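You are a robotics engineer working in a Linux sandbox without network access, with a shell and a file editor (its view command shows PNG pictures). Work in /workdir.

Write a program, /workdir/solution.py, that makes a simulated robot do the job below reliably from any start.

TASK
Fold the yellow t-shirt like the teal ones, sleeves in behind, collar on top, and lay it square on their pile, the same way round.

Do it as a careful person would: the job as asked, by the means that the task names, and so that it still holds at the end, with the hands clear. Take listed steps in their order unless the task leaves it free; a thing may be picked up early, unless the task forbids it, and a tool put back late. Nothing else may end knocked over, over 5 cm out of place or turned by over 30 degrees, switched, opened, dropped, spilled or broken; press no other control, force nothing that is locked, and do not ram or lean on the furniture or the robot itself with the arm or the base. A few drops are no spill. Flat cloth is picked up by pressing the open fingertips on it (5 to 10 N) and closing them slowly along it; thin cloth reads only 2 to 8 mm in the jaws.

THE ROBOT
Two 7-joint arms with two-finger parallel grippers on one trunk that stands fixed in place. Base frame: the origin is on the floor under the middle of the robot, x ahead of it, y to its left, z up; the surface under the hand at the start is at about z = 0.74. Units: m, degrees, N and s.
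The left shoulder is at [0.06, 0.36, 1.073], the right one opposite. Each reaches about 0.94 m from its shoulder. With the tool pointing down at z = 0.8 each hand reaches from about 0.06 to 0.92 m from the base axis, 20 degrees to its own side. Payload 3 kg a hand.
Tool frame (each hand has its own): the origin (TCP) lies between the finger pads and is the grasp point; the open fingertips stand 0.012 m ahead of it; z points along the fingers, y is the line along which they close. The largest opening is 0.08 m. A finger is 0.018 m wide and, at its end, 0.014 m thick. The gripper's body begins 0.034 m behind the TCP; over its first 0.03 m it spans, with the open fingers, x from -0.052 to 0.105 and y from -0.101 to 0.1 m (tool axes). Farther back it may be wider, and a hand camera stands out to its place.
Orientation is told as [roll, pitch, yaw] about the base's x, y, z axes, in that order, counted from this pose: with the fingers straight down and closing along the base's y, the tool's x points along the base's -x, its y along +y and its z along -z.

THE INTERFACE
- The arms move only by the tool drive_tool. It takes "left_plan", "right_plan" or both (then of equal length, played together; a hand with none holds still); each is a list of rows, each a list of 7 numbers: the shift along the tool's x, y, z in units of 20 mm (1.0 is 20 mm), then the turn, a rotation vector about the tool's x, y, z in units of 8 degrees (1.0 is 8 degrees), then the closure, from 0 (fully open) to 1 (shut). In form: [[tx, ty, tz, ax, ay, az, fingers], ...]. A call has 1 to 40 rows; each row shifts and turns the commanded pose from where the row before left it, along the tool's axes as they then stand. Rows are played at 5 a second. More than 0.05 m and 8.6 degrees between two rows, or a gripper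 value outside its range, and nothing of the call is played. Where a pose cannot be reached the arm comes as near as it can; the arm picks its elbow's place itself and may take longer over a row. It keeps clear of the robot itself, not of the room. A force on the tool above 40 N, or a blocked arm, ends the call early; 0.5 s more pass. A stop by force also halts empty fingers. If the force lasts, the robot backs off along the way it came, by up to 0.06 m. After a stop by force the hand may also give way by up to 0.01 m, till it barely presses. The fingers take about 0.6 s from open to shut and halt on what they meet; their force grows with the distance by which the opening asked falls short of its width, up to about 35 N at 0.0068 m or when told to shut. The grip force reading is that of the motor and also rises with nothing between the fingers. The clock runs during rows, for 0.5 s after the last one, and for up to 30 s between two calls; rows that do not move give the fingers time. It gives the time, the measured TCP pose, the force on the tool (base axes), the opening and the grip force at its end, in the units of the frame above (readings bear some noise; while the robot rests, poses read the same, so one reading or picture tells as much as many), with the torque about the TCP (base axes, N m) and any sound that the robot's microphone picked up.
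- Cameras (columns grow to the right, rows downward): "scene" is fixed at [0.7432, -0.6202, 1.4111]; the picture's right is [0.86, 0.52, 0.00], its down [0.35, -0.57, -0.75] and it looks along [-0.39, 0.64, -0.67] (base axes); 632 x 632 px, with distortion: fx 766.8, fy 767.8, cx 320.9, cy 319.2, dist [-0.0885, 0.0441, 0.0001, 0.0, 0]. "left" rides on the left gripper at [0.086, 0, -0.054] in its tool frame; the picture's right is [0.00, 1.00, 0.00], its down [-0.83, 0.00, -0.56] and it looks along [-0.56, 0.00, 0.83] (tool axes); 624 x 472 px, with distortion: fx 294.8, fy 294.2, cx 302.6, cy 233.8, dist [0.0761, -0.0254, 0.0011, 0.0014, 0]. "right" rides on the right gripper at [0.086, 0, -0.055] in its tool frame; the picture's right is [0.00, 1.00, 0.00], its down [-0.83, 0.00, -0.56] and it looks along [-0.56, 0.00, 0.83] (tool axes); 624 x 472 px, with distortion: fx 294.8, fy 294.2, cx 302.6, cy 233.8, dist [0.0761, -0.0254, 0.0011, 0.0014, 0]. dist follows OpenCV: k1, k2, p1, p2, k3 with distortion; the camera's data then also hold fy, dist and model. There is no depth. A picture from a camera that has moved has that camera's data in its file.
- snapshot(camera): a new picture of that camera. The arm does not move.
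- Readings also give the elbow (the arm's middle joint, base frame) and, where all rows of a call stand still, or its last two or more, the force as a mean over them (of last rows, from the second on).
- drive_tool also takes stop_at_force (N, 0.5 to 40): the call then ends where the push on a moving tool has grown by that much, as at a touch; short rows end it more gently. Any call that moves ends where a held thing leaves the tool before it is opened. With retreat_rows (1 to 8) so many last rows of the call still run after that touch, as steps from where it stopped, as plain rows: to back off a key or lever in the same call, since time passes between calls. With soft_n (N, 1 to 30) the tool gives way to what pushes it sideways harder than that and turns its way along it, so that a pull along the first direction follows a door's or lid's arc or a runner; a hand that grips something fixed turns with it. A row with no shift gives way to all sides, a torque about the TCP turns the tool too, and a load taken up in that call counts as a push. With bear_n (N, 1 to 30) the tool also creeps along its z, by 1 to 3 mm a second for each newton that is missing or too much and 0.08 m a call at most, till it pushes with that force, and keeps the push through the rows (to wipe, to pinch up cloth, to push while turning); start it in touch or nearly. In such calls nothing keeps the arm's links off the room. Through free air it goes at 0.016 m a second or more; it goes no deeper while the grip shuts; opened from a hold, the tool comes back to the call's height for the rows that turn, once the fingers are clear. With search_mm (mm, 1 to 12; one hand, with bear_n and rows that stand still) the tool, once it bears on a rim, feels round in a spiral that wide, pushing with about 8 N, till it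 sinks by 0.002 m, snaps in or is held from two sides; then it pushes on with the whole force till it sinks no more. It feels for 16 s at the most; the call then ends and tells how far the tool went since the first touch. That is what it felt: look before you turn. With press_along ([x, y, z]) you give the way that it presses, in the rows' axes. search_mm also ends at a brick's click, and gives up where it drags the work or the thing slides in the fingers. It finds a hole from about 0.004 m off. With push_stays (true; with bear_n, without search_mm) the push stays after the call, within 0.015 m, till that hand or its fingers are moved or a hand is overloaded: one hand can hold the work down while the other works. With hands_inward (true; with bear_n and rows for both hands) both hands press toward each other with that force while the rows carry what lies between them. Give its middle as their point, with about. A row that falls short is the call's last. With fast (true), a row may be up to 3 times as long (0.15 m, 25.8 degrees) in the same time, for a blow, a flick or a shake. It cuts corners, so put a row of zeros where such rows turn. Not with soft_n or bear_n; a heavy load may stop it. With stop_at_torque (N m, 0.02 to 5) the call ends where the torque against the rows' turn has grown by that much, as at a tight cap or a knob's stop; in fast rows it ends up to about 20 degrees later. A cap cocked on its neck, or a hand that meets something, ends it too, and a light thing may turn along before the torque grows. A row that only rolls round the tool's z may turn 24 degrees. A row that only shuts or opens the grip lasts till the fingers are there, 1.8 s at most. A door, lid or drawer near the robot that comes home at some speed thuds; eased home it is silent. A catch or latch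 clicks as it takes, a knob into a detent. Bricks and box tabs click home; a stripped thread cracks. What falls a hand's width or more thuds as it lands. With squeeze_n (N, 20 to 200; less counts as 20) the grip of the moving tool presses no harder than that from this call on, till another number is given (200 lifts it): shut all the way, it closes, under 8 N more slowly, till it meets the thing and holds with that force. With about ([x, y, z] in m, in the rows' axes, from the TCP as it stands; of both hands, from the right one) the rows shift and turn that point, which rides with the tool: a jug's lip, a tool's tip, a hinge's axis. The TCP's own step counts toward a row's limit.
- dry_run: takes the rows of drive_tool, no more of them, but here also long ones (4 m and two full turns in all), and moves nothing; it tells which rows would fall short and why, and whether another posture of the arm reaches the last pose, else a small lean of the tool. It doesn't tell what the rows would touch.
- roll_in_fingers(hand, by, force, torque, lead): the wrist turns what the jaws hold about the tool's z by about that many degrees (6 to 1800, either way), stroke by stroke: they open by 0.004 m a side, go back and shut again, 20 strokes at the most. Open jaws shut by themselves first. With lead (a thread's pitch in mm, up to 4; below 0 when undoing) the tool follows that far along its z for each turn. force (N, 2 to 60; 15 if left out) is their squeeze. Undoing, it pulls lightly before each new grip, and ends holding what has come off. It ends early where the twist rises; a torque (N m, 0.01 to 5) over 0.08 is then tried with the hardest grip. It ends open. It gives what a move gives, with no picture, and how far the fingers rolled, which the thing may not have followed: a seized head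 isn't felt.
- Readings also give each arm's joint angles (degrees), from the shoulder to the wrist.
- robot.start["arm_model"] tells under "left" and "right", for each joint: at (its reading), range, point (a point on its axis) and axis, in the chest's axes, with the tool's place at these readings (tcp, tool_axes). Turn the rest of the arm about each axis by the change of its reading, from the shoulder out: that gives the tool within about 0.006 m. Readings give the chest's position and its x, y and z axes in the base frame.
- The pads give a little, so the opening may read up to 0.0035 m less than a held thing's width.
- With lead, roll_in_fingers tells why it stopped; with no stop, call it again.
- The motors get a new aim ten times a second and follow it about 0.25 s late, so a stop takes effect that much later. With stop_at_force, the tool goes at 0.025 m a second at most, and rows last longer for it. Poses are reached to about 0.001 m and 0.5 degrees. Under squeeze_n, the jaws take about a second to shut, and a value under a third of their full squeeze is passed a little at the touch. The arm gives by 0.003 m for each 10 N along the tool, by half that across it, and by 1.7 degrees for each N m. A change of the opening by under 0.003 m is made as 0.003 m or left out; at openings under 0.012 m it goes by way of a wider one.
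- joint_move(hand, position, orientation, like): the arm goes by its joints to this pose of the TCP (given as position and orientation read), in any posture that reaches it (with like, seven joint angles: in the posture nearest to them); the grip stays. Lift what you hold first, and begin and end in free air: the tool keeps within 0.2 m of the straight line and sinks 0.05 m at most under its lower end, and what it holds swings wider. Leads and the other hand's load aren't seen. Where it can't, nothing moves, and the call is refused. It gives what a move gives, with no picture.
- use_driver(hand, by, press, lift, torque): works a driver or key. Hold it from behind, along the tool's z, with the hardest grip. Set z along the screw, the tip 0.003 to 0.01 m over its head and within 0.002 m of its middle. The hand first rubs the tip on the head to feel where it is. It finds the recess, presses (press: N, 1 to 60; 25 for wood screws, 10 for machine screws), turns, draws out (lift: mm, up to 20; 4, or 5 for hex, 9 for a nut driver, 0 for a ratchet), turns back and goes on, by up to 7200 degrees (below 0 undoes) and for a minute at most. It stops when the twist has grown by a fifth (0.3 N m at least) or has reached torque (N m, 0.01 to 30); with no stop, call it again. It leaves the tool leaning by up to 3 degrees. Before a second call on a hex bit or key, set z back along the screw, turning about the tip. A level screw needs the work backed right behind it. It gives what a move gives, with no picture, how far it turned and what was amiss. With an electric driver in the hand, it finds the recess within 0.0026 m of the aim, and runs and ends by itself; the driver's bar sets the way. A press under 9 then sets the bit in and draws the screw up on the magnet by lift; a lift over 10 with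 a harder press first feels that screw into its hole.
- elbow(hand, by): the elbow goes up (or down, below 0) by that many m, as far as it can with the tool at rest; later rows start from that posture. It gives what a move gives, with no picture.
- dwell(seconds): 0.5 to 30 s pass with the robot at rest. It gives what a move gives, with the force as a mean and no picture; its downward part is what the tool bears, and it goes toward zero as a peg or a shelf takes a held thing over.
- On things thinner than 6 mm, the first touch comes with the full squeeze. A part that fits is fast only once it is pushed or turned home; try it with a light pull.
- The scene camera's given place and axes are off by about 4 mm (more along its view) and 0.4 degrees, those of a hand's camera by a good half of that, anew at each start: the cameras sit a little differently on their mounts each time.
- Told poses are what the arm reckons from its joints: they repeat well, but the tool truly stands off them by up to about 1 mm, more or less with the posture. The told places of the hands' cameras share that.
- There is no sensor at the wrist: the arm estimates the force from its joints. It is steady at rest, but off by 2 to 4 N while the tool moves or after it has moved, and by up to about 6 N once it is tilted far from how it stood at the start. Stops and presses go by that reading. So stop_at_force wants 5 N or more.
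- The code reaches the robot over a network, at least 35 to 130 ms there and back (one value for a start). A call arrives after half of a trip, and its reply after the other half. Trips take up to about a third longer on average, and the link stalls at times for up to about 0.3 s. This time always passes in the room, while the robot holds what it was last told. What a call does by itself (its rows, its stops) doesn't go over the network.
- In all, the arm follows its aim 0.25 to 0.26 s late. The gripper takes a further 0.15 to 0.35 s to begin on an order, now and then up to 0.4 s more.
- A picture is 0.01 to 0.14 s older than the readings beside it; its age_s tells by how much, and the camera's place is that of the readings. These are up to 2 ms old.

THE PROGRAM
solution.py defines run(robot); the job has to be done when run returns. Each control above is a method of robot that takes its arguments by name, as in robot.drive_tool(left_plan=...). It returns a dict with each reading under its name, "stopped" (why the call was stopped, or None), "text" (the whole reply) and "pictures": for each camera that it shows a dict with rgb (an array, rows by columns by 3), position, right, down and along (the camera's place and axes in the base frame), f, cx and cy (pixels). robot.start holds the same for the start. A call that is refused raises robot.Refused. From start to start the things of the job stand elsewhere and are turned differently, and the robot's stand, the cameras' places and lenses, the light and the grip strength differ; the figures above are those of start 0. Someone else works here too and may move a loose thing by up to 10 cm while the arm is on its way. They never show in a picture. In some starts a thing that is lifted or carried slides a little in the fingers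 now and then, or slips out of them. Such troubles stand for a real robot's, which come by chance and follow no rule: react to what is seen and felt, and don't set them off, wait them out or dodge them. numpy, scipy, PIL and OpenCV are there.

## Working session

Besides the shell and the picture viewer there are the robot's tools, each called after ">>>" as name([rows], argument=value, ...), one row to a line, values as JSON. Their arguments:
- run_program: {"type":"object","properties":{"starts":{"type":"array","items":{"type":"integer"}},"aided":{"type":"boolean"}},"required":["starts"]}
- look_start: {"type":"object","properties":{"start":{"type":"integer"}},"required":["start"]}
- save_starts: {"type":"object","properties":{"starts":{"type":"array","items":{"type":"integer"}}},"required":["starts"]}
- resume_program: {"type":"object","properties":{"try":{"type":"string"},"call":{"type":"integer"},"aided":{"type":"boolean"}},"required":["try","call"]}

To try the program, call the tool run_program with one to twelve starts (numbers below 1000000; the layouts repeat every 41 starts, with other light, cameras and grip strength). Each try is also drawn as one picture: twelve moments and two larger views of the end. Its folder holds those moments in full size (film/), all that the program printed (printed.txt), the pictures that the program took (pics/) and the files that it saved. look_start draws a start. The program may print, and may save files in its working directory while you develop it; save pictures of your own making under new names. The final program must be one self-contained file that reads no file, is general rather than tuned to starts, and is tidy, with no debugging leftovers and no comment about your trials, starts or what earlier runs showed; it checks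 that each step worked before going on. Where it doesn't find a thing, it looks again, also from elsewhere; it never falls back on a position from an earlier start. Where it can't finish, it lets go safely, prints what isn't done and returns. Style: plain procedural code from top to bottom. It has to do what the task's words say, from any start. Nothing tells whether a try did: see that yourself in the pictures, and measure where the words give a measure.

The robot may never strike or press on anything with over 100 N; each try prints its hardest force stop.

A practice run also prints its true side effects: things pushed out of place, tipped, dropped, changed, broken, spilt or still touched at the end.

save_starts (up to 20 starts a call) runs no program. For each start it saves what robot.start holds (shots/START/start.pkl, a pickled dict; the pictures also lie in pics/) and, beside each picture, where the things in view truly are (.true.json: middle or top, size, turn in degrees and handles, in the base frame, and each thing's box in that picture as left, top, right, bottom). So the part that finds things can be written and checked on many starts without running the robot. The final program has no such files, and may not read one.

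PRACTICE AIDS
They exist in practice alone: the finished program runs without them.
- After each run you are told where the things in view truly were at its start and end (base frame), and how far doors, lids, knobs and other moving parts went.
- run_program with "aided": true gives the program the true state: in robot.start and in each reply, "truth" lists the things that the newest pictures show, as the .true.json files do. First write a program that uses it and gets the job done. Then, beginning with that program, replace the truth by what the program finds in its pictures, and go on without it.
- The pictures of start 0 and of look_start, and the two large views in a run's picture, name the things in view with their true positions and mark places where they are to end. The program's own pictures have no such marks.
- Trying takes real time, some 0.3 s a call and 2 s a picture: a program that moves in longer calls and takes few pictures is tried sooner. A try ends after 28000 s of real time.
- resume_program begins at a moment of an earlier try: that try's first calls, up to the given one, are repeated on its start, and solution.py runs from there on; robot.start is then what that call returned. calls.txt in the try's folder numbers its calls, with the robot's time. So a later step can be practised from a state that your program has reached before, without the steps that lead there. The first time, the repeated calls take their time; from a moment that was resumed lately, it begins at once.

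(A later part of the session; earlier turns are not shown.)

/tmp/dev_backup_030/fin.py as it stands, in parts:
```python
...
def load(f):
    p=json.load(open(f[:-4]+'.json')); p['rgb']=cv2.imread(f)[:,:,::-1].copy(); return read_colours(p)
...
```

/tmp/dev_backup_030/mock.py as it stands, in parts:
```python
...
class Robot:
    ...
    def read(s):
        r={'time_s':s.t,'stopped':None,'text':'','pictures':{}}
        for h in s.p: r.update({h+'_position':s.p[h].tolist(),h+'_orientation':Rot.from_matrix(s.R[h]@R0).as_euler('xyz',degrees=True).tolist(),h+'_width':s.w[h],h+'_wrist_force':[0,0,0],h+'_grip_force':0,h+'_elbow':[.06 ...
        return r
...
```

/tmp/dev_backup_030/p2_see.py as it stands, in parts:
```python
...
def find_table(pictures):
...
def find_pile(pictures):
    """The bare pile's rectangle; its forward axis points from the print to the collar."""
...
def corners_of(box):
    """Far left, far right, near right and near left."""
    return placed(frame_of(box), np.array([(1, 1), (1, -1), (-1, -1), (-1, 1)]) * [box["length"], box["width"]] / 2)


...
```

>>> run_program(starts=[1025,1026,1027,1028,1029,1030,1031,1032,1033,1034,1035,1036])

```text
start 1025: the program ran to its end; ended at 643 s after 387 calls; force stops 0; side effects: none; picture: runs/030_start1025/film.png
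truly, at the start (base frame, m): yellow t-shirt middle [0.632, -0.176, 0.766], its own corners (two of the hem, then the upper outer ends) [[0.649, -0.185, 0.741], [0.623, -0.123, 0.741], [0.606, -0.084, 0.745], [0.688, -0.257, 0.741]], the middle of its top edge [0.647, -0.061, 0.741], 24% lying open; folded t-shirt middle [0.696, -0.6, 0.771], turned -63.0 degrees; folded t-shirt middle [0.703, -0.595, 0.75], turned -65.0 degrees
truly, at the end (base frame, m): yellow t-shirt middle [0.684, -0.599, 0.795], its own corners (two of the hem, then the upper outer ends) [[0.741, -0.523, 0.788], [0.787, -0.63, 0.786], [0.724, -0.542, 0.799], [0.74, -0.611, 0.79]], the middle of its top edge [0.8, -0.578, 0.782], 30% lying open
A step failed at 216 s: the right hand has not got the cloth
A step failed at 226 s: the shirt did not come to lie neatly on the pile
The t-shirt lies folded on the pile.

start 1026: the program ran to its end; ended at 1704 s after 1090 calls; force stops 0; side effects: none; picture: runs/030_start1026/film.png
truly, at the start (base frame, m): yellow t-shirt middle [0.674, 0.01, 0.766], its own corners (two of the hem, then the upper outer ends) [[0.691, 0.002, 0.741], [0.661, 0.062, 0.741], [0.642, 0.099, 0.745], [0.735, -0.068, 0.741]], the middle of its top edge [0.682, 0.125, 0.741], 24% lying open; folded t-shirt middle [0.685, -0.34, 0.771], turned -89.0 degrees; folded t-shirt middle [0.695, -0.336, 0.75], turned -92.0 degrees
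truly, at the end (base frame, m): yellow t-shirt middle [0.627, 0.031, 0.748], its own corners (two of the hem, then the upper outer ends) [[0.7, -0.022, 0.742], [0.544, -0.206, 0.742], [0.837, -0.067, 0.744], [0.507, 0.254, 0.746]], the middle of its top edge [0.722, 0.168, 0.742], 65% lying open
left hand's reach
A step failed at 144 s: the cloth lies out of the left hand's reach
A step failed at 148 s: the cloth lies out of the left hand's reach
A step failed at 200 s: the cloth lies out of the right hand's reach
A step failed at 205 s: the cloth lies out of the right hand's reach
A step failed at 212 s: the cloth lies out of the right hand's reach
A step failed at 228 s: the right hand has not got the cloth
A step failed at 475 s: the cloth lies out of the left hand's reach
A step failed at 480 s: the cloth lies out of the left hand's reach
A step failed at 485 s: the cloth lies out of the left hand's reach
A step failed at 537 s: the cloth lies out of the right hand's reach
A step failed at 543 s: the cloth lies out of the right hand's reach
A step failed at 548 s: the cloth lies out of the right hand's reach
A step failed at 605 s: the cloth lies out of the right hand's reach
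A step failed at 611 s: the cloth lies out of the right hand's reach
A step failed at 617 s: the cloth lies out of the right hand's reach
A step failed at 1156 s: the cloth lies out of the left hand's reach
A step failed at 1162 s: the cloth lies out of the left hand's reach
A step failed at 1169 s: the cloth lies out of the left hand's reach
A step failed at 1225 s: the cloth lies out of the right hand's reach
A step failed at 1230 s: the cloth lies out of the right hand's reach
A step failed at 1237 s: the cloth lies out of the right hand's reach
A step failed at 1433 s: the cloth lies out of the left hand's reach
A step failed at 1439 s: the cloth lies out of the left hand's reach
A step failed at 1444 s: the cloth lies out of the left hand's reach
A step failed at 1497 s: the cloth lies out of the right hand's reach
A step failed at 1502 s: the cloth lies out of the right hand's reach
A step failed at 1508 s: the cloth lies out of the right hand's reach
A step failed at 1564 s: the cloth lies out of the right hand's reach
A step failed at 1569 s: the cloth lies out of the right hand's reach
A step failed at 1574 s: the cloth lies out of the right hand's reach
A step failed at 1625 s: the cloth lies out of the right hand's reach
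A step failed at 1630 s: the cloth lies out of the right hand's reach
A step failed at 1636 s: the cloth lies out of the right hand's reach
A step failed at 1692 s: the cloth lies out of the right hand's reach
A step failed at 1697 s: the cloth lies out of the right hand's reach
Not done: the shirt would not lie flat with its sleeves folded in

start 1027: the program ran to its end; ended at 518 s after 310 calls; force stops 0; side effects: none; picture: runs/030_start1027/film.png
truly, at the start (base frame, m): yellow t-shirt middle [0.578, -0.135, 0.766], its own corners (two of the hem, then the upper outer ends) [[0.597, -0.136, 0.741], [0.547, -0.092, 0.741], [0.515, -0.064, 0.745], [0.664, -0.185, 0.741]], the middle of its top edge [0.542, -0.026, 0.741], 24% lying open; folded t-shirt middle [0.591, -0.584, 0.771], turned -99.0 degrees; folded t-shirt middle [0.601, -0.588, 0.75], turned -101.0 degrees
truly, at the end (base frame, m): yellow t-shirt middle [0.6, -0.598, 0.795], its own corners (two of the hem, then the upper outer ends) [[0.696, -0.566, 0.79], [0.685, -0.669, 0.789], [0.656, -0.576, 0.796], [0.634, -0.622, 0.804]], the middle of its top edge [0.709, -0.605, 0.782], 28% lying open; folded t-shirt middle [0.593, -0.587, 0.771], turned -93.0 degrees; folded t-shirt middle [0.6, -0.594, 0.75], turned -94.0 degrees
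The t-shirt lies folded on the pile.

start 1028: the program ran to its end; ended at 437 s after 258 calls; force stops 0; side effects: none; picture: runs/030_start1028/film.png
truly, at the start (base frame, m): yellow t-shirt middle [0.542, -0.107, 0.766], its own corners (two of the hem, then the upper outer ends) [[0.561, -0.106, 0.741], [0.506, -0.068, 0.741], [0.471, -0.045, 0.745], [0.633, -0.146, 0.741]], the middle of its top edge [0.493, -0.003, 0.741], 24% lying open; folded t-shirt middle [0.545, -0.551, 0.771], turned -98.0 degrees; folded t-shirt middle [0.555, -0.555, 0.75], turned -101.0 degrees
truly, at the end (base frame, m): yellow t-shirt middle [0.553, -0.556, 0.797], its own corners (two of the hem, then the upper outer ends) [[0.638, -0.518, 0.786], [0.631, -0.603, 0.786], [0.601, -0.576, 0.796], [0.587, -0.554, 0.805]], the middle of its top edge [0.662, -0.572, 0.783], 28% lying open; folded t-shirt middle [0.559, -0.55, 0.771], turned -96.0 degrees; folded t-shirt middle [0.567, -0.561, 0.75], turned -98.0 degrees
The t-shirt lies folded on the pile.

start 1029: the program ran to its end; ended at 568 s after 355 calls; force stops 0; side effects: none; picture: runs/030_start1029/film.png
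truly, at the start (base frame, m): yellow t-shirt middle [0.661, -0.113, 0.766], its own corners (two of the hem, then the upper outer ends) [[0.677, -0.123, 0.741], [0.655, -0.06, 0.741], [0.64, -0.021, 0.745], [0.712, -0.198, 0.741]], the middle of its top edge [0.682, 0.0, 0.741], 24% lying open; folded t-shirt middle [0.622, -0.371, 0.771], turned -81.0 degrees; folded t-shirt middle [0.634, -0.36, 0.75], turned -84.0 degrees
truly, at the end (base frame, m): yellow t-shirt middle [0.608, -0.363, 0.796], its own corners (two of the hem, then the upper outer ends) [[0.681, -0.311, 0.787], [0.706, -0.407, 0.792], [0.638, -0.361, 0.795], [0.628, -0.345, 0.802]], the middle of its top edge [0.717, -0.348, 0.783], 28% lying open; folded t-shirt middle [0.615, -0.367, 0.771], turned -81.0 degrees
A step failed at 264 s: the shirt did not come to lie neatly on the pile
The t-shirt lies folded on the pile.

start 1030: the program ran to its end; ended at 279 s after 163 calls; force stops 0; side effects: none; picture: runs/030_start1030/film.png
truly, at the start (base frame, m): yellow t-shirt middle [0.516, -0.199, 0.766], its own corners (two of the hem, then the upper outer ends) [[0.531, -0.211, 0.741], [0.514, -0.146, 0.741], [0.503, -0.105, 0.745], [0.558, -0.288, 0.741]], the middle of its top edge [0.547, -0.089, 0.741], 24% lying open; folded t-shirt middle [0.452, -0.627, 0.771], turned -92.0 degrees; folded t-shirt middle [0.462, -0.626, 0.75], turned -94.0 degrees
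truly, at the end (base frame, m): yellow t-shirt middle [0.448, -0.629, 0.795], its own corners (two of the hem, then the upper outer ends) [[0.533, -0.585, 0.796], [0.538, -0.668, 0.794], [0.499, -0.635, 0.792], [0.482, -0.608, 0.813]], the middle of its top edge [0.559, -0.65, 0.783], 28% lying open; folded t-shirt middle [0.456, -0.623, 0.771], turned -93.0 degrees; folded t-shirt middle [0.465, -0.628, 0.75], turned -93.0 degrees
The t-shirt lies folded on the pile.

start 1031: the program ran to its end; ended at 613 s after 374 calls; force stops 0; side effects: none; picture: runs/030_start1031/film.png
truly, at the start (base frame, m): yellow t-shirt middle [0.65, -0.036, 0.766], its own corners (two of the hem, then the upper outer ends) [[0.668, -0.04, 0.741], [0.626, 0.012, 0.741], [0.599, 0.045, 0.745], [0.725, -0.099, 0.741]], the middle of its top edge [0.633, 0.078, 0.741], 24% lying open; folded t-shirt middle [0.536, -0.435, 0.771], turned -68.0 degrees; folded t-shirt middle [0.544, -0.427, 0.75], turned -70.0 degrees
truly, at the end (base frame, m): yellow t-shirt middle [0.525, -0.438, 0.795], its own corners (two of the hem, then the upper outer ends) [[0.576, -0.381, 0.803], [0.617, -0.444, 0.786], [0.585, -0.398, 0.788], [0.549, -0.394, 0.808]], the middle of its top edge [0.634, -0.397, 0.783], 30% lying open; folded t-shirt middle [0.53, -0.435, 0.771], turned -68.0 degrees; folded t-shirt middle [0.543, -0.435, 0.75], turned -69.0 degrees
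A step failed at 260 s: the left hand fell short
A step failed at 268 s: the shirt did not come to lie neatly on the pile
A step failed at 586 s: the left hand fell short
The t-shirt lies folded on the pile.

start 1032: the program ran to its end; ended at 304 s after 178 calls; force stops 0; side effects: none; picture: runs/030_start1032/film.png
truly, at the start (base frame, m): yellow t-shirt middle [0.652, -0.052, 0.766], its own corners (two of the hem, then the upper outer ends) [[0.667, -0.064, 0.741], [0.654, 0.002, 0.741], [0.646, 0.043, 0.745], [0.69, -0.143, 0.741]], the middle of its top edge [0.691, 0.057, 0.741], 24% lying open; folded t-shirt middle [0.663, -0.521, 0.771], turned -61.0 degrees; folded t-shirt middle [0.669, -0.516, 0.75], turned -63.0 degrees
truly, at the end (base frame, m): yellow t-shirt middle [0.665, -0.521, 0.796], its own corners (two of the hem, then the upper outer ends) [[0.698, -0.441, 0.802], [0.771, -0.532, 0.786], [0.7, -0.481, 0.792], [0.678, -0.502, 0.801]], the middle of its top edge [0.758, -0.464, 0.783], 29% lying open
The t-shirt lies folded on the pile.

start 1033: the program ran to its end; ended at 328 s after 184 calls; force stops 0; side effects: none; picture: runs/030_start1033/film.png
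truly, at the start (base frame, m): yellow t-shirt middle [0.629, -0.168, 0.766], its own corners (two of the hem, then the upper outer ends) [[0.645, -0.178, 0.741], [0.623, -0.115, 0.741], [0.608, -0.075, 0.745], [0.68, -0.253, 0.741]], the middle of its top edge [0.651, -0.055, 0.741], 24% lying open; folded t-shirt middle [0.603, -0.42, 0.771], turned -69.0 degrees; folded t-shirt middle [0.612, -0.412, 0.75], turned -71.0 degrees
truly, at the end (base frame, m): yellow t-shirt middle [0.596, -0.422, 0.796], its own corners (two of the hem, then the upper outer ends) [[0.664, -0.352, 0.793], [0.692, -0.42, 0.786], [0.654, -0.389, 0.786], [0.619, -0.413, 0.791]], the middle of its top edge [0.703, -0.39, 0.783], 29% lying open; folded t-shirt middle [0.599, -0.414, 0.771], turned -69.0 degrees; folded t-shirt middle [0.609, -0.415, 0.75], turned -70.0 degrees
The t-shirt lies folded on the pile.

start 1034: the program ran to its end; ended at 494 s after 294 calls; force stops 0; side effects: none; picture: runs/030_start1034/film.png
truly, at the start (base frame, m): yellow t-shirt middle [0.67, -0.261, 0.766], its own corners (two of the hem, then the upper outer ends) [[0.687, -0.27, 0.741], [0.658, -0.209, 0.741], [0.64, -0.171, 0.745], [0.729, -0.341, 0.741]], the middle of its top edge [0.68, -0.147, 0.741], 24% lying open; folded t-shirt middle [0.565, -0.649, 0.771], turned -80.0 degrees; folded t-shirt middle [0.576, -0.637, 0.75], turned -82.0 degrees
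truly, at the end (base frame, m): yellow t-shirt middle [0.567, -0.647, 0.795], its own corners (two of the hem, then the upper outer ends) [[0.649, -0.6, 0.791], [0.665, -0.686, 0.792], [0.606, -0.595, 0.802], [0.643, -0.657, 0.788]], the middle of its top edge [0.677, -0.63, 0.783], 28% lying open; folded t-shirt middle [0.569, -0.645, 0.771], turned -81.0 degrees; folded t-shirt middle [0.58, -0.64, 0.75], turned -81.0 degrees
The t-shirt lies folded on the pile.

start 1035: the program ran to its end; ended at 518 s after 300 calls; force stops 0; side effects: none; picture: runs/030_start1035/film.png
truly, at the start (base frame, m): yellow t-shirt middle [0.688, 0.064, 0.766], its own corners (two of the hem, then the upper outer ends) [[0.706, 0.058, 0.741], [0.669, 0.114, 0.741], [0.646, 0.149, 0.745], [0.758, -0.007, 0.741]], the middle of its top edge [0.682, 0.178, 0.741], 24% lying open; folded t-shirt middle [0.742, -0.311, 0.771], turned -74.0 degrees; folded t-shirt middle [0.752, -0.3, 0.75], turned -76.0 degrees
truly, at the end (base frame, m): yellow t-shirt middle [0.737, -0.316, 0.795], its own corners (two of the hem, then the upper outer ends) [[0.802, -0.256, 0.786], [0.832, -0.345, 0.787], [0.783, -0.268, 0.802], [0.779, -0.342, 0.795]], the middle of its top edge [0.842, -0.279, 0.783], 29% lying open
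The t-shirt lies folded on the pile.

start 1036: the program ran to its end; ended at 252 s after 151 calls; force stops 0; side effects: none; picture: runs/030_start1036/film.png
truly, at the start (base frame, m): yellow t-shirt middle [0.633, -0.02, 0.766], its own corners (two of the hem, then the upper outer ends) [[0.652, -0.02, 0.741], [0.601, 0.023, 0.741], [0.569, 0.05, 0.745], [0.72, -0.068, 0.741]], the middle of its top edge [0.595, 0.089, 0.741], 24% lying open; folded t-shirt middle [0.533, -0.407, 0.771], turned -110.0 degrees; folded t-shirt middle [0.543, -0.404, 0.75], turned -113.0 degrees
truly, at the end (base frame, m): yellow t-shirt middle [0.529, -0.404, 0.794], its own corners (two of the hem, then the upper outer ends) [[0.646, -0.376, 0.79], [0.603, -0.483, 0.79], [0.583, -0.369, 0.798], [0.564, -0.444, 0.787]], the middle of its top edge [0.632, -0.441, 0.783], 28% lying open; folded t-shirt middle [0.538, -0.407, 0.771], turned -109.0 degrees; folded t-shirt middle [0.545, -0.412, 0.75], turned -110.0 degrees
The t-shirt lies folded on the pile.
```

```bash
cd /workdir; python3 dev/fin.py 030; cat runs/030_start1026/printed.txt | head -12; ls runs/030_start1026/pics | wc -l
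```

```text
1025 middle [ 0.689 -0.594] turn -74 size [229 201] out [10  8] fill 0.88
1026 middle [ 0.671 -0.028] turn -101 size [347 412] out [54 50] fill 0.51
1027 middle [ 0.609 -0.606] turn -92 size [229 194] out [11 10] fill 0.88
1028 middle [ 0.56  -0.563] turn -96 size [232 191] out [11  7] fill 0.89
1029 middle [ 0.615 -0.369] turn -81 size [227 205] out [10  9] fill 0.87
1030 middle [ 0.456 -0.631] turn -94 size [224 193] out [11  6] fill 0.90
1031 middle [ 0.53  -0.441] turn -67 size [229 198] out [10 12] fill 0.87
1032 middle [ 0.673 -0.52 ] turn -60 size [222 199] out [9 7] fill 0.90
1033 middle [ 0.599 -0.422] turn -67 size [229 197] out [11 10] fill 0.87
1034 middle [ 0.571 -0.644] turn -82 size [221 189] out [8 7] fill 0.90
1035 middle [ 0.74  -0.321] turn -73 size [219 196] out [8 9] fill 0.88
1036 middle [ 0.536 -0.41 ] turn -108 size [221 191] out [8 6] fill 0.91
A step failed at 139 s: the cloth lies out of the left hand's reach
A step failed at 144 s: the cloth lies out of the left hand's reach
A step failed at 148 s: the cloth lies out of the left hand's reach
A step failed at 200 s: the cloth lies out of the right hand's reach
A step failed at 205 s: the cloth lies out of the right hand's reach
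A step failed at 212 s: the cloth lies out of the right hand's reach
A step failed at 228 s: the right hand has not got the cloth
A step failed at 475 s: the cloth lies out of the left hand's reach
A step failed at 480 s: the cloth lies out of the left hand's reach
A step failed at 485 s: the cloth lies out of the left hand's reach
A step failed at 537 s: the cloth lies out of the right hand's reach
A step failed at 543 s: the cloth lies out of the right hand's reach
332
```

View /workdir/dev/o.png

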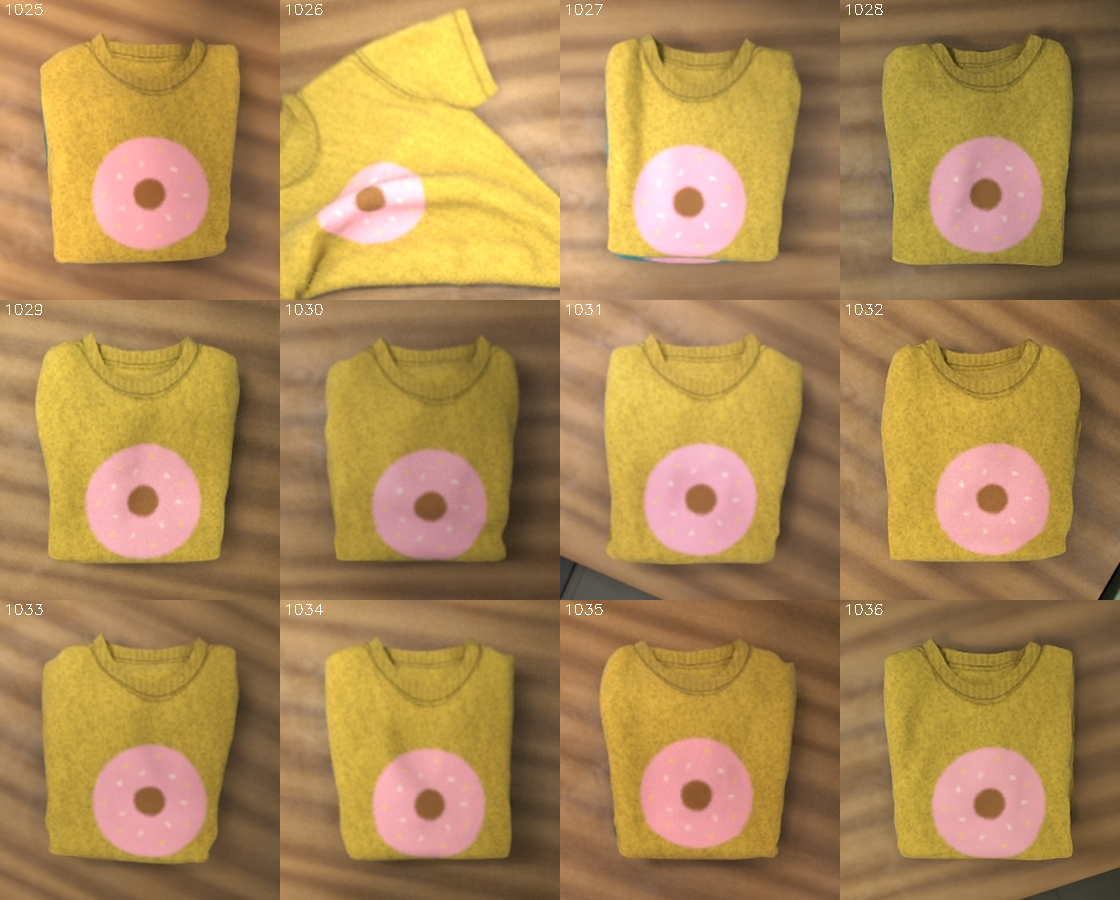

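View /workdir/runs/030_start1026/film.png

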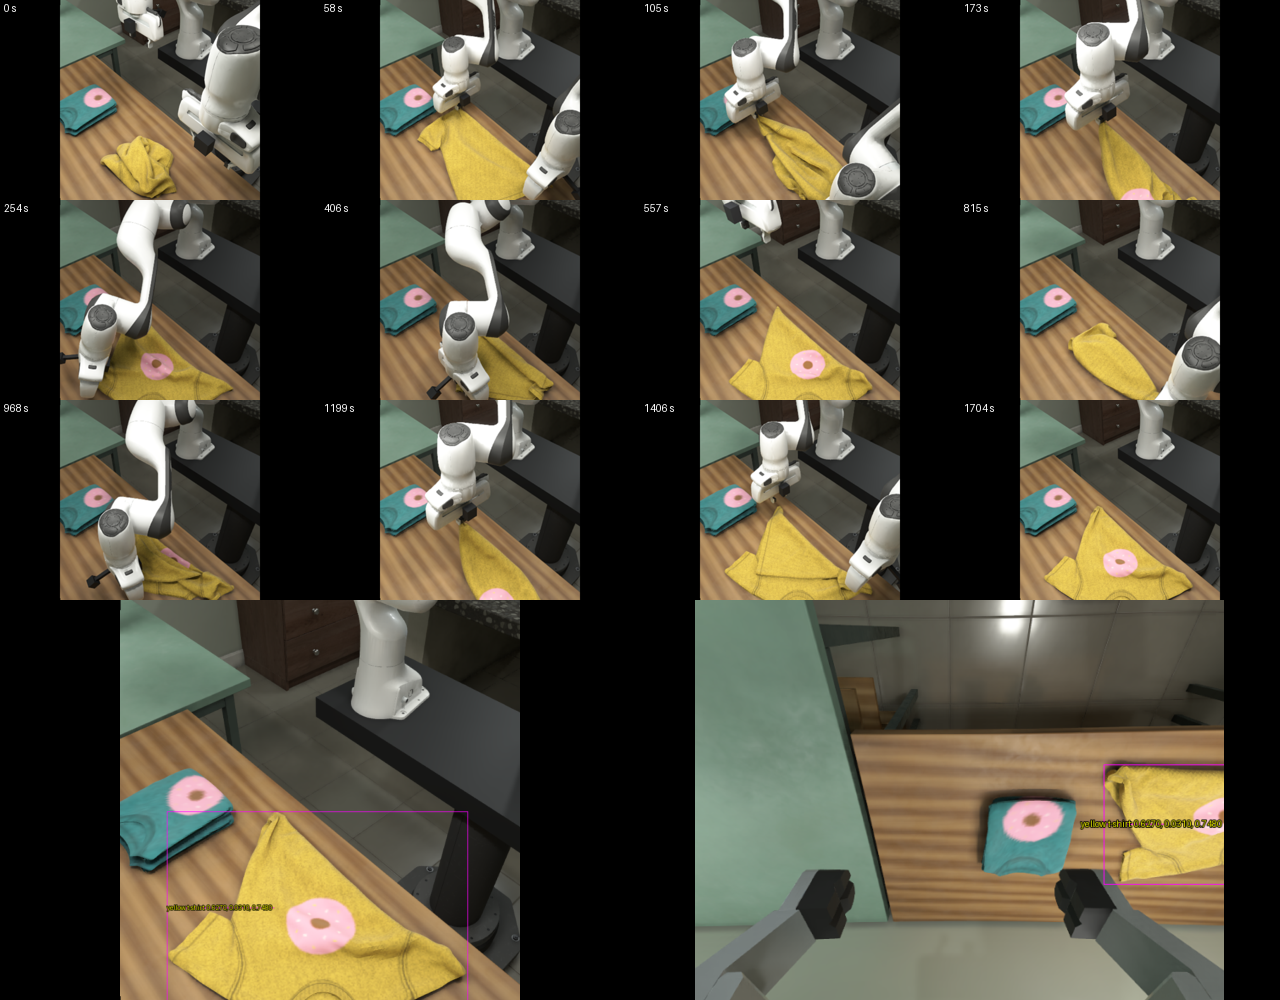

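```bash
cd /workdir && cat dev/fin.py; head -30 runs/030_start1026/calls.txt | cut -c1-200; ls runs/030_start1026/pics | head -50; ls runs/030_start1026; ls shots | head -60
```

```text
# usage: fin.py RUN : measures the last pile view of each try against the true pile
import glob,sys,json,re,os
exec(open('/workdir/solution.py').read().split('# ================= dev')[0])
mm=lambda v:np.round(1000*np.array(v)).astype(int)
def load(f):
    p=json.load(open(f[:-4]+'.json')); p['rgb']=cv2.imread(f)[:,:,::-1].copy(); return read_colours(p)
if __name__=='__main__':
  tiles=[]
  for d in sorted(glob.glob(f'/workdir/runs/{sys.argv[1]}_start*'),key=lambda s:int(s.split('start')[-1])):
    fs=[f for f in sorted(glob.glob(d+'/pics/*_right.png')) if json.load(open(f[:-4]+'.json'))['along'][2]<-.8]
    p=load(fs[-1]); pk=find_packet([p]); box=box_of(pk,direction(0)); fr=frame_of(box)
    P=local_of(fr,points_of(pk)); a,b=np.percentile(P,[5,95],axis=0)
    print(d.split('start')[-1],'middle',box['middle'].round(3),'turn',round(heading(box['up'])-90),'size',mm(np.ptp(P,axis=0)),'out',mm(np.abs(P-(a+b)/2).max(0)-(b-a)/1.8),'fill %.2f'%(area_of(pk)/np.ptp(P,axis=0).prod()))
    A,B=np.meshgrid(np.arange(0.15,-0.15,-.001),np.arange(0.14,-0.14,-.001),indexing='ij'); Q=placed(fr,np.stack([A,B],-1))
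    im=cv2.remap(p['rgb'],*pixels_of(p,Q[...,0],Q[...,1],PACKET_Z),cv2.INTER_CUBIC); cv2.putText(im,d.split('start')[-1],(3,14),0,.5,(255,255,255)); tiles.append(im)
  while len(tiles)%4: tiles.append(tiles[0]*0)
  cv2.imwrite('/workdir/dev/o.png',np.vstack([np.hstack(tiles[i:i+4]) for i in range(0,len(tiles),4)])[:,:,::-1])
  ends=[]
  for d in sorted(glob.glob(f'/workdir/runs/{sys.argv[1]}_start*'),key=lambda s:int(s.split('start')[-1])):
    im=cv2.imread(d+'/film.png')[600:,640:]; m=(im[...,0]>230)&(im[...,2]>230)&(im[...,1]<90); r,c=[int(v.mean()) for v in np.nonzero(m)] if m.any() else (200,320)
    im=cv2.resize(cv2.getRectSubPix(im,(180,150),(c,r-10)),None,fx=1.6,fy=1.6,interpolation=cv2.INTER_CUBIC); cv2.putText(im,d.split('start')[-1],(3,14),0,.5,(255,255,255)); ends.append(im)
  while len(ends)%4: ends.append(ends[0]*0)
  cv2.imwrite('/workdir/dev/o2.png',np.vstack([np.hstack(ends[i:i+4]) for i in range(0,len(ends),4)]))
1 0.1 s dry_run
2 2.7 s drive_tool
3 2.8 s snapshot
4 3.0 s snapshot
5 3.8 s dry_run
6 6.7 s drive_tool
7 6.8 s snapshot
8 7.2 s dry_run
9 9.4 s drive_tool
10 9.5 s snapshot
11 9.6 s snapshot
12 10.5 s dry_run
13 12.3 s drive_tool
14 12.4 s dry_run
15 15.4 s drive_tool
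16 15.5 s dry_run
17 17.4 s drive_tool
18 26.6 s drive_tool
19 26.8 s dry_run
20 35.4 s drive_tool
21 35.5 s dry_run
22 37.9 s drive_tool
23 38.0 s dry_run
24 39.9 s drive_tool
25 40.0 s snapshot
26 40.4 s dry_run
27 42.6 s drive_tool
28 42.7 s dry_run
29 44.4 s drive_tool
30 50.4 s drive_tool
000_left.json
000_left.png
000_right.json
000_right.png
000_scene.json
000_scene.png
003_left.json
003_left.png
004_right.json
004_right.png
008_right.json
008_right.png
011_left.json
011_left.png
012_right.json
012_right.png
030_left.json
030_left.png
048_left.json
048_left.png
049_right.json
049_right.png
067_left.json
067_left.png
085_left.json
085_left.png
086_right.json
086_right.png
1000_right.json
1000_right.png
1005_left.json
1005_left.png
1006_right.json
1006_right.png
1011_left.json
1011_left.png
1012_right.json
1012_right.png
1026_left.json
1026_left.png
102_left.json
102_left.png
103_right.json
103_right.png
1041_left.json
1041_left.png
1043_right.json
1043_right.png
1048_left.json
1048_left.png
calls.txt
film
film.png
pics
printed.txt
solution.py
0
1
10
11
12
13
14
15
16
17
18
19
2
20
21
22
23
24
25
26
27
28
29
3
30
31
32
33
34
35
36
37
38
39
4
5
6
7
8
9
```

```bash
cd /workdir && cat dev/p9_dev.py; cat dev/mock.py | head -120; ls runs | tr '\n' ' '
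```

```text
# ================= development only
import os, pickle, time
np.set_printoptions(precision=3, suppress=True, linewidth=250, legacy="1.25")
START = int(os.getcwd().split("start")[-1].split("_")[0]) if "start" in os.getcwd() else 0
V = dict(limit=260, accept=True)
def log(*a):
    if "reading" not in state: return
    with open("log.txt", "a") as f:
        print("%.1f" % state["reading"]["time_s"], *[round(float(x), 4) if isinstance(x, (float, np.floating)) else x for x in a], file=f)
_drive, _look, _snapshot = drive, look, snapshot
def drive(plans, **options):
    if state["reading"]["time_s"] > V["limit"] or os.path.exists("stop"):
        raise KeyboardInterrupt
    try:
        _drive(plans, **options)
    finally:
        r = state["reading"]
        log("   ", len(next(iter(plans.values()))), *options, *["%s %s %s w%.1f F%s" % (h[0], np.round(r[h + "_position"], 3), np.round(stance_of(h)[3:]), 1000 * r[h + "_width"], np.round(r[h + "_wrist_force"])) for h in plans], r["stopped"] or "", *[l[:200] for l in r["text"].split("\n") if "out of reach" in l])
def snapshot(hand):
    r = state["robot"].snapshot(camera=hand)
    state["truth"] = r.get("truth")
    return read_colours(r["pictures"][hand])
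_regain = regain_posture
def regain_posture(hand, goal):
    e, t = state["reading"][hand + "_elbow"], state["reading"]["time_s"]
    try:
        _regain(hand, goal)
    except RuntimeError as trouble:
        log("REGAIN refused", hand, trouble); raise
    log("REGAIN", hand, e, state["reading"][hand + "_elbow"], state["reading"]["time_s"] - t, well_placed(hand, goal), state["reading"][hand + "_joint angles"], state["reading"]["stopped"])
def slim(pictures):
    return [{k: v for k, v in p.items() if k == "rgb" or np.ndim(v) < 2} for p in pictures]
def keep(name, pictures, what):
    n = state[name] = state.get(name, -1) + 1
    pickle.dump((slim(pictures), state["truth"], dict(room), what), open("%s%02d.pkl" % (name, n), "wb"))
def look():
    pictures, shirt = _look()
    n = state["looks"] = state.get("looks", -1) + 1
    tee = [t for t in state["truth"] or [] if t["name"][0] == "y"]
    pickle.dump((slim(pictures), tee[0] if tee else None, dict(room), state.get("did", "")), open("l%02d.pkl" % n, "wb"))
    log("LOOK", n, tee and (tee[0]["top_z"], tee[0]["lies_open"]))
    return pictures, shirt
def peek():
    state["robot"].snapshot(camera="scene")
def _named(f):
    def g(*a, **k):
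        log("==", f.__name__); state["did"] = f.__name__
        return f(*a, **k)
    return g
for _n in "open_out lay_by_shoulders clear_pile tuck_side fold_onto_pile push_pile set_down".split():
    globals()[_n] = _named(globals()[_n])
_fault, _view = packet_fault, view_pile
def view_pile(*a):
    state["view"] = _view(*a)
    return state["view"]
def report(trouble):
    log("trouble", trouble)
def packet_fault():
    fault = _fault()
    log("packet", fault); keep("packet", state["view"], room["pile"])
    if V.get("side"):
        up = room["pile"]["up"]
        withdraw({"right": parked("right"), "left": parked("left")})
        hurry({"left": [stance(room["pile"]["middle"] + 0.15 * left_of(up), z, heading(up) - 90, -30 * left_of(up)) for z in (1.0, 0.89)]})
        keep("side", [snapshot("left")], room["pile"])
        if V["side"] == "stop": raise KeyboardInterrupt
        view_pile()
    if V.get("reject") and state["reading"]["time_s"] < V["reject"]:
        V["reject"] = 0
        return 9
    return fault
_run = run
def run(robot):
    try:
        _run(robot)
    except KeyboardInterrupt:
        print("LIMIT")
    log("END", V)
import sys,os,pickle,numpy as np,time
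from scipy.spatial.transform import Rotation as Rot
os.makedirs('/tmp/mock_start%s'%sys.argv[1],exist_ok=True); os.chdir('/tmp/mock_start%s'%sys.argv[1]); open('log.txt','w')
sys.path.insert(0,'/workdir'); import solution as S
R0=np.diag([-1.,1,-1])
class Robot:
    class Refused(Exception): pass
    def __init__(s,seq):
        s.p={'left':np.array([.48,.01,1.05]),'right':np.array([.5,-.39,1.05])}; s.R={h:R0 for h in s.p}; s.w={h:.08 for h in s.p}; s.t=0; s.seq=seq; s.k=-1
        s.start=s.read()
    def read(s):
        r={'time_s':s.t,'stopped':None,'text':'','pictures':{}}
        for h in s.p: r.update({h+'_position':s.p[h].tolist(),h+'_orientation':Rot.from_matrix(s.R[h]@R0).as_euler('xyz',degrees=True).tolist(),h+'_width':s.w[h],h+'_wrist_force':[0,0,0],h+'_grip_force':0,h+'_elbow':[.06,.36 if h=='left' else -.36+.1*(int(s.t)%3==0),1.39],h+'_joint angles':[0]*6+[-45]})
        return r
    def dry_run(s,**k): return {'text':'ok'}
    def joint_move(s,hand,position,orientation,like):
        s.p[hand]=np.array(position); s.R[hand]=Rot.from_euler('xyz',orientation,degrees=True).as_matrix()@R0; return s.read()
    def dwell(s,**k): return s.read()
    def drive_tool(s,**k):
        m=3 if k.get('fast') else 1
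        assert len({len(k[h+'_plan']) for h in s.p if h+'_plan' in k})==1
        for h in s.p:
            for r in k.get(h+'_plan',[]):
                n=len(k[h+'_plan']); assert n<=40
                assert all(type(x) in(int,float) for x in r),r
                assert np.linalg.norm(r[:3])*.02<=.05*m and np.linalg.norm(r[3:6])*8<=8.6*m and 0<=r[6]<=1,r
                s.p[h]=s.p[h]+s.R[h]@r[:3]*.02; s.R[h]=s.R[h]@Rot.from_rotvec(np.array(r[3:6])*8,degrees=True).as_matrix(); s.w[h]=max(.006,.08*(1-r[6]))
        s.t+=n*.2+.5; return s.read()
    def snapshot(s,camera):
        if camera=='scene': return {}
        if getattr(s,'skip',0): s.skip-=1; return {}
        if camera=='left': s.k+=1; s.both=True
        pics=pickle.load(open(s.seq[min(s.k,len(s.seq)-1) if s.both else 0],'rb'))[0]
        if camera=='right': s.both=False
        return {'pictures':{camera:pics[camera=='right']}}
t=time.time(); S.run(Robot(['/workdir/runs/'+a+'.pkl' for a in sys.argv[2:]])); print(open('log.txt').read(),time.time()-t)
002_start1 004_start0 005_start0 005_start1 005_start2 006_start0 006_start1 006_start10 006_start11 006_start2 006_start3 006_start4 006_start5 006_start6 006_start7 006_start8 006_start9 007_start4 008_start4 009_start0 009_start1 009_start10 009_start11 009_start2 009_start3 009_start4 009_start5 009_start6 009_start7 009_start8 009_start9 010_start1 011_start1 012_start12 013_start10 014_start0 014_start19 014_start2 014_start22 014_start25 014_start27 014_start28 014_start31 014_start39 014_start5 015_start2 015_start33 015_start5 015_start9 016_start0 016_start1 016_start10 016_start12 016_start16 016_start19 016_start2 016_start26 016_start27 016_start28 016_start39 016_start5 017_start0 017_start1 017_start10 017_start12 017_start16 017_start19 017_start2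 017_start26 017_start27 017_start28 017_start39 017_start5 018_start11 018_start13 018_start14 018_start15 018_start17 018_start18 018_start3 018_start4 018_start6 018_start7 018_start8 018_start9 019_start12 019_start135 019_start176 019_start217 019_start258 019_start299 019_start340 019_start381 019_start422 019_start463 019_start53 019_start94 020_start12 020_start135 020_start176 020_start217 020_start258 020_start299 020_start340 020_start381 020_start422 020_start463 020_start53 020_start94 021_start12 021_start135 021_start176 021_start217 021_start53 021_start94 022_start1 022_start12 022_start15 022_start17 022_start26 022_start27 022_start30 022_start31 022_start39 022_start5 022_start6 022_start7 023_start12 023_start135 023_start176 023_start217 023_start53 023_start94 024_start1 024_start10 024_start12 024_start15 024_start17 024_start19 024_start26 024_start27 024_start28 024_start30 024_start39 024_start7 025_start1 025_start12 025_start15 025_start17 025_start19 025_start26 025_start27 025_start28 025_start30 025_start31 025_start39 025_start7 026_start41 026_start43 026_start44 026_start45 026_start49 026_start50 026_start52 026_start54 026_start55 026_start57 026_start59 026_start61 027_start40 027_start62 027_start63 027_start64 027_start65 027_start66 027_start70 027_start73 027_start74 027_start75 027_start76 027_start77 028_start77 029_start77 030_start1025 030_start1026 030_start1027 030_start1028 030_start1029 030_start1030 030_start1031 030_start1032 030_start1033 030_start1034 030_start1035 030_start1036 
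```

```bash
cd /workdir && cat > dev/t20.py <<'E'
# table edges for every try, by layout
import sys; sys.argv=sys.argv[:1]
exec(open('/workdir/dev/fin.py').read().split("if __name__")[0])
from collections import defaultdict
out=defaultdict(list)
for d in sorted(glob.glob('/workdir/runs/0[123]*_start*')):
    run=int(d.split('/')[-1][:3]); st=int(d.split('start')[-1])
    if run<14 or run in (28,29): continue
    L=sorted(glob.glob(d+'/pics/00[1-9]_left.png')); R=sorted(glob.glob(d+'/pics/00[1-9]_right.png'))
    if not L or not R: continue
    if any(s==st for s,*_ in out[st%41]): continue
    ps=[load(L[0]),load(R[0])]; t=find_table(ps); p=find_pile(ps)
    if t and p: out[st%41].append((st,round(float(t['near']),3),round(float(t['far']),3),round(float(t['left']),2),round(float(corners_of(p)[:,1].max()),2)))
for k in sorted(out): print(k,out[k])
E
python3 dev/t20.py
```

```text
0 [(0, 0.346, 0.926, 0.32, -0.47), (41, 0.352, 0.932, 0.32, -0.46), (1025, 0.35, 0.938, 0.32, -0.46)]
1 [(1, 0.446, 1.036, 0.52, -0.25), (1026, 0.494, 1.04, 0.45, -0.25)]
2 [(2, 0.248, 0.818, 0.37, -0.48), (43, 0.25, 0.834, 0.37, -0.47), (1027, 0.252, 0.836, 0.36, -0.48)]
3 [(3, 0.25, 0.834, 0.42, -0.44), (44, 0.25, 0.834, 0.42, -0.44), (1028, 0.248, 0.832, 0.42, -0.45)]
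4 [(4, 0.404, 0.992, 0.47, -0.27), (45, 0.4, 0.98, 0.47, -0.27), (1029, 0.4, 0.99, 0.47, -0.27)]
5 [(5, 0.25, 0.832, 0.32, -0.53), (1030, 0.252, 0.834, 0.32, -0.53)]
6 [(6, 0.346, 0.932, 0.47, -0.31), (1031, 0.348, 0.928, 0.47, -0.31)]
7 [(7, 0.346, 0.938, 0.47, -0.39), (1032, 0.348, 0.934, 0.47, -0.39)]
8 [(8, 0.352, 0.93, 0.42, -0.3), (49, 0.342, 0.926, 0.42, -0.3), (1033, 0.348, 0.93, 0.42, -0.3)]
9 [(9, 0.348, 0.934, 0.32, -0.53), (50, 0.348, 0.934, 0.32, -0.53), (1034, 0.352, 0.93, 0.32, -0.53)]
10 [(10, 0.394, 0.982, 0.57, -0.2), (1035, 0.398, 0.98, 0.57, -0.2)]
11 [(11, 0.348, 0.934, 0.52, -0.29), (52, 0.348, 0.928, 0.52, -0.28), (1036, 0.352, 0.934, 0.52, -0.29)]
12 [(12, 0.45, 1.038, 0.32, -0.4)]
13 [(13, 0.298, 0.88, 0.57, -0.28), (54, 0.298, 0.874, 0.57, -0.28)]
14 [(14, 0.35, 0.938, 0.42, -0.32), (55, 0.344, 0.934, 0.42, -0.32)]
15 [(15, 0.396, 0.98, 0.48, -0.35)]
16 [(16, 0.3, 0.884, 0.52, -0.23), (57, 0.296, 0.878, 0.52, -0.24)]
17 [(17, 0.3, 0.886, 0.37, -0.46)]
18 [(18, 0.25, 0.83, 0.47, -0.33), (59, 0.252, 0.83, 0.47, -0.33)]
19 [(19, 0.348, 0.926, 0.32, -0.52)]
20 [(61, 0.3, 0.884, 0.37, -0.46)]
21 [(62, 0.4, 0.986, 0.42, -0.37)]
22 [(22, 0.348, 0.934, 0.47, -0.33), (63, 0.344, 0.934, 0.47, -0.32)]
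23 [(64, 0.346, 0.932, 0.32, -0.42)]
24 [(65, 0.248, 0.834, 0.47, -0.28)]
25 [(25, 0.398, 0.993, 0.37, -0.46), (66, 0.398, 0.982, 0.37, -0.46)]
26 [(26, 0.252, 0.828, 0.32, -0.38)]
27 [(27, 0.452, 1.044, 0.52, -0.23)]
28 [(28, 0.4, 0.988, 0.32, -0.44)]
29 [(70, 0.348, 0.932, 0.52, -0.24)]
30 [(30, 0.448, 1.03, 0.52, -0.19)]
31 [(31, 0.35, 0.932, 0.47, -0.22)]
32 [(73, 0.348, 0.93, 0.46, -0.38)]
33 [(33, 0.248, 0.83, 0.37, -0.48), (74, 0.246, 0.838, 0.37, -0.48)]
34 [(75, 0.448, 1.03, 0.47, -0.34)]
35 [(76, 0.348, 0.938, 0.42, -0.32)]
36 [(77, 0.348, 0.932, 0.42, -0.41)]
39 [(39, 0.448, 1.03, 0.52, -0.33)]
40 [(40, 0.348, 0.932, 0.42, -0.44)]
```

```bash
cd /workdir && cat > dev/t21.py <<'E'
import sys; A=sys.argv[1:]; sys.argv=sys.argv[:1]
exec(open('/workdir/dev/fin.py').read().split("if __name__")[0])
rows=[]
for a in A:
    d='/workdir/runs/'+a
    L=sorted(glob.glob(d+'/pics/00[1-9]_left.png')); R=sorted(glob.glob(d+'/pics/00[1-9]_right.png'))
    ps=[load(L[0]),load(R[0])]
    rows.append(np.hstack([p['rgb'] for p in ps]))
    rows.append(np.hstack([np.dstack([p['wood']*255,p['shirt']*255,p['teal']*255]).astype('u1') for p in ps]))
    print(find_table(ps))
cv2.imwrite('/workdir/dev/o.png',np.vstack(rows)[:,:,::-1])
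E
python3 dev/t21.py 030_start1026
```

```text
{'near': np.float64(0.49399999999999933), 'far': np.float64(1.0399999999999998), 'left': np.float64(0.4483999999999997)}
```

View /workdir/dev/o.png

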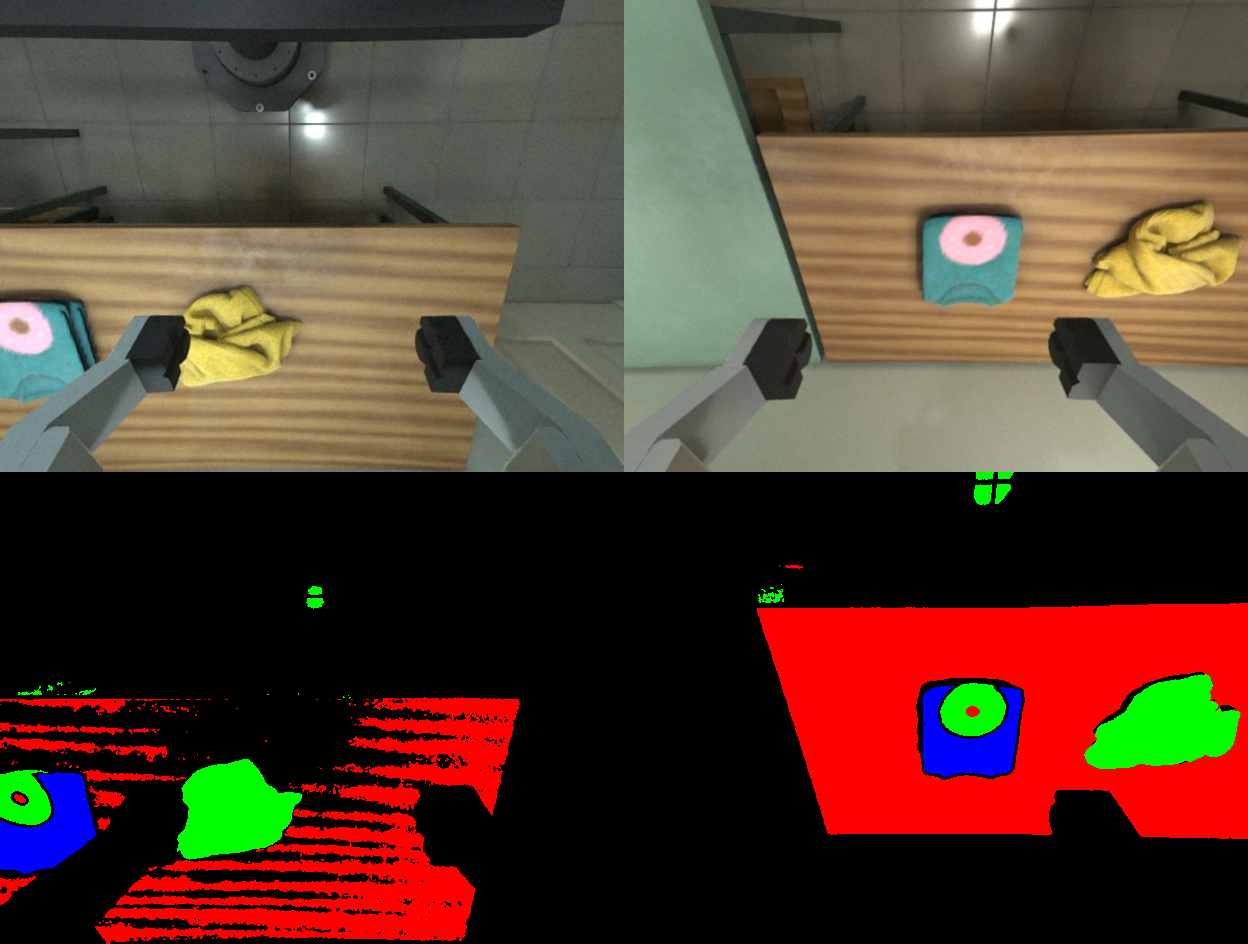

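>>> save_starts(starts=[2000,2001,2002,2003,2004,2005,2006,2007,2008,2009,2010,2011,2012,2013,2014,2015,2016,2017,2018,2019])

```text
shots/2000: start.pkl, pics/000_scene.true.json, pics/000_right.true.json, pics/000_left.true.json
shots/2001: start.pkl, pics/000_scene.true.json, pics/000_right.true.json, pics/000_left.true.json
shots/2002: start.pkl, pics/000_scene.true.json, pics/000_right.true.json, pics/000_left.true.json
shots/2003: start.pkl, pics/000_scene.true.json, pics/000_right.true.json, pics/000_left.true.json
shots/2004: start.pkl, pics/000_scene.true.json, pics/000_right.true.json, pics/000_left.true.json
shots/2005: start.pkl, pics/000_scene.true.json, pics/000_right.true.json, pics/000_left.true.json
shots/2006: start.pkl, pics/000_scene.true.json, pics/000_right.true.json, pics/000_left.true.json
shots/2007: start.pkl, pics/000_scene.true.json, pics/000_right.true.json, pics/000_left.true.json
shots/2008: start.pkl, pics/000_scene.true.json, pics/000_right.true.json, pics/000_left.true.json
shots/2009: start.pkl, pics/000_scene.true.json, pics/000_right.true.json, pics/000_left.true.json
shots/2010: start.pkl, pics/000_scene.true.json, pics/000_right.true.json, pics/000_left.true.json
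shots/2011: start.pkl, pics/000_scene.true.json, pics/000_right.true.json, pics/000_left.true.json
shots/2012: start.pkl, pics/000_scene.true.json, pics/000_right.true.json, pics/000_left.true.json
shots/2013: start.pkl, pics/000_scene.true.json, pics/000_right.true.json, pics/000_left.true.json
shots/2014: start.pkl, pics/000_scene.true.json, pics/000_right.true.json, pics/000_left.true.json
shots/2015: start.pkl, pics/000_scene.true.json, pics/000_right.true.json, pics/000_left.true.json
shots/2016: start.pkl, pics/000_scene.true.json, pics/000_right.true.json, pics/000_left.true.json
shots/2017: start.pkl, pics/000_scene.true.json, pics/000_right.true.json, pics/000_left.true.json
shots/2018: start.pkl, pics/000_scene.true.json, pics/000_right.true.json, pics/000_left.true.json
shots/2019: start.pkl, pics/000_scene.true.json, pics/000_right.true.json, pics/000_left.true.json
```

```bash
cd /workdir; ls shots/0 shots/0/pics; cat shots/0/pics/*left*.true.json | head -c 900
```

```text
shots/0:
pics
start.pkl

shots/0/pics:
000_left.json
000_left.png
000_left.true.json
000_right.json
000_right.png
000_right.true.json
000_scene.json
000_scene.png
000_scene.true.json
{"time_s": 0.0, "things": [{"name": "yellow t-shirt", "centre": [0.632, -0.176, 0.766], "corners": [[0.526, -0.126, 0.745], [0.56, -0.245, 0.771], [0.719, -0.279, 0.747], [0.68, -0.071, 0.748]], "top_z": 0.813, "own_corners": [[0.649, -0.185, 0.741], [0.623, -0.123, 0.741], [0.606, -0.084, 0.745], [0.688, -0.257, 0.741]], "lies_open": 0.24, "neck": [0.647, -0.061, 0.741], "box": [87, 149, 272, 280]}, {"name": "folded t-shirt", "centre": [0.696, -0.6, 0.771], "size": [0.189, 0.229, 0.021], "yaw": -63.0, "tilt": 0, "foot_top_z": [0.761, 0.782]}, {"name": "folded t-shirt", "centre": [0.703, -0.595, 0.75], "size":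 [0.189, 0.229, 0.021], "yaw": -65.0, "tilt": 0, "foot_top_z": [0.738, 0.762], "box": [-19, 269, 1, 300]}]}
```

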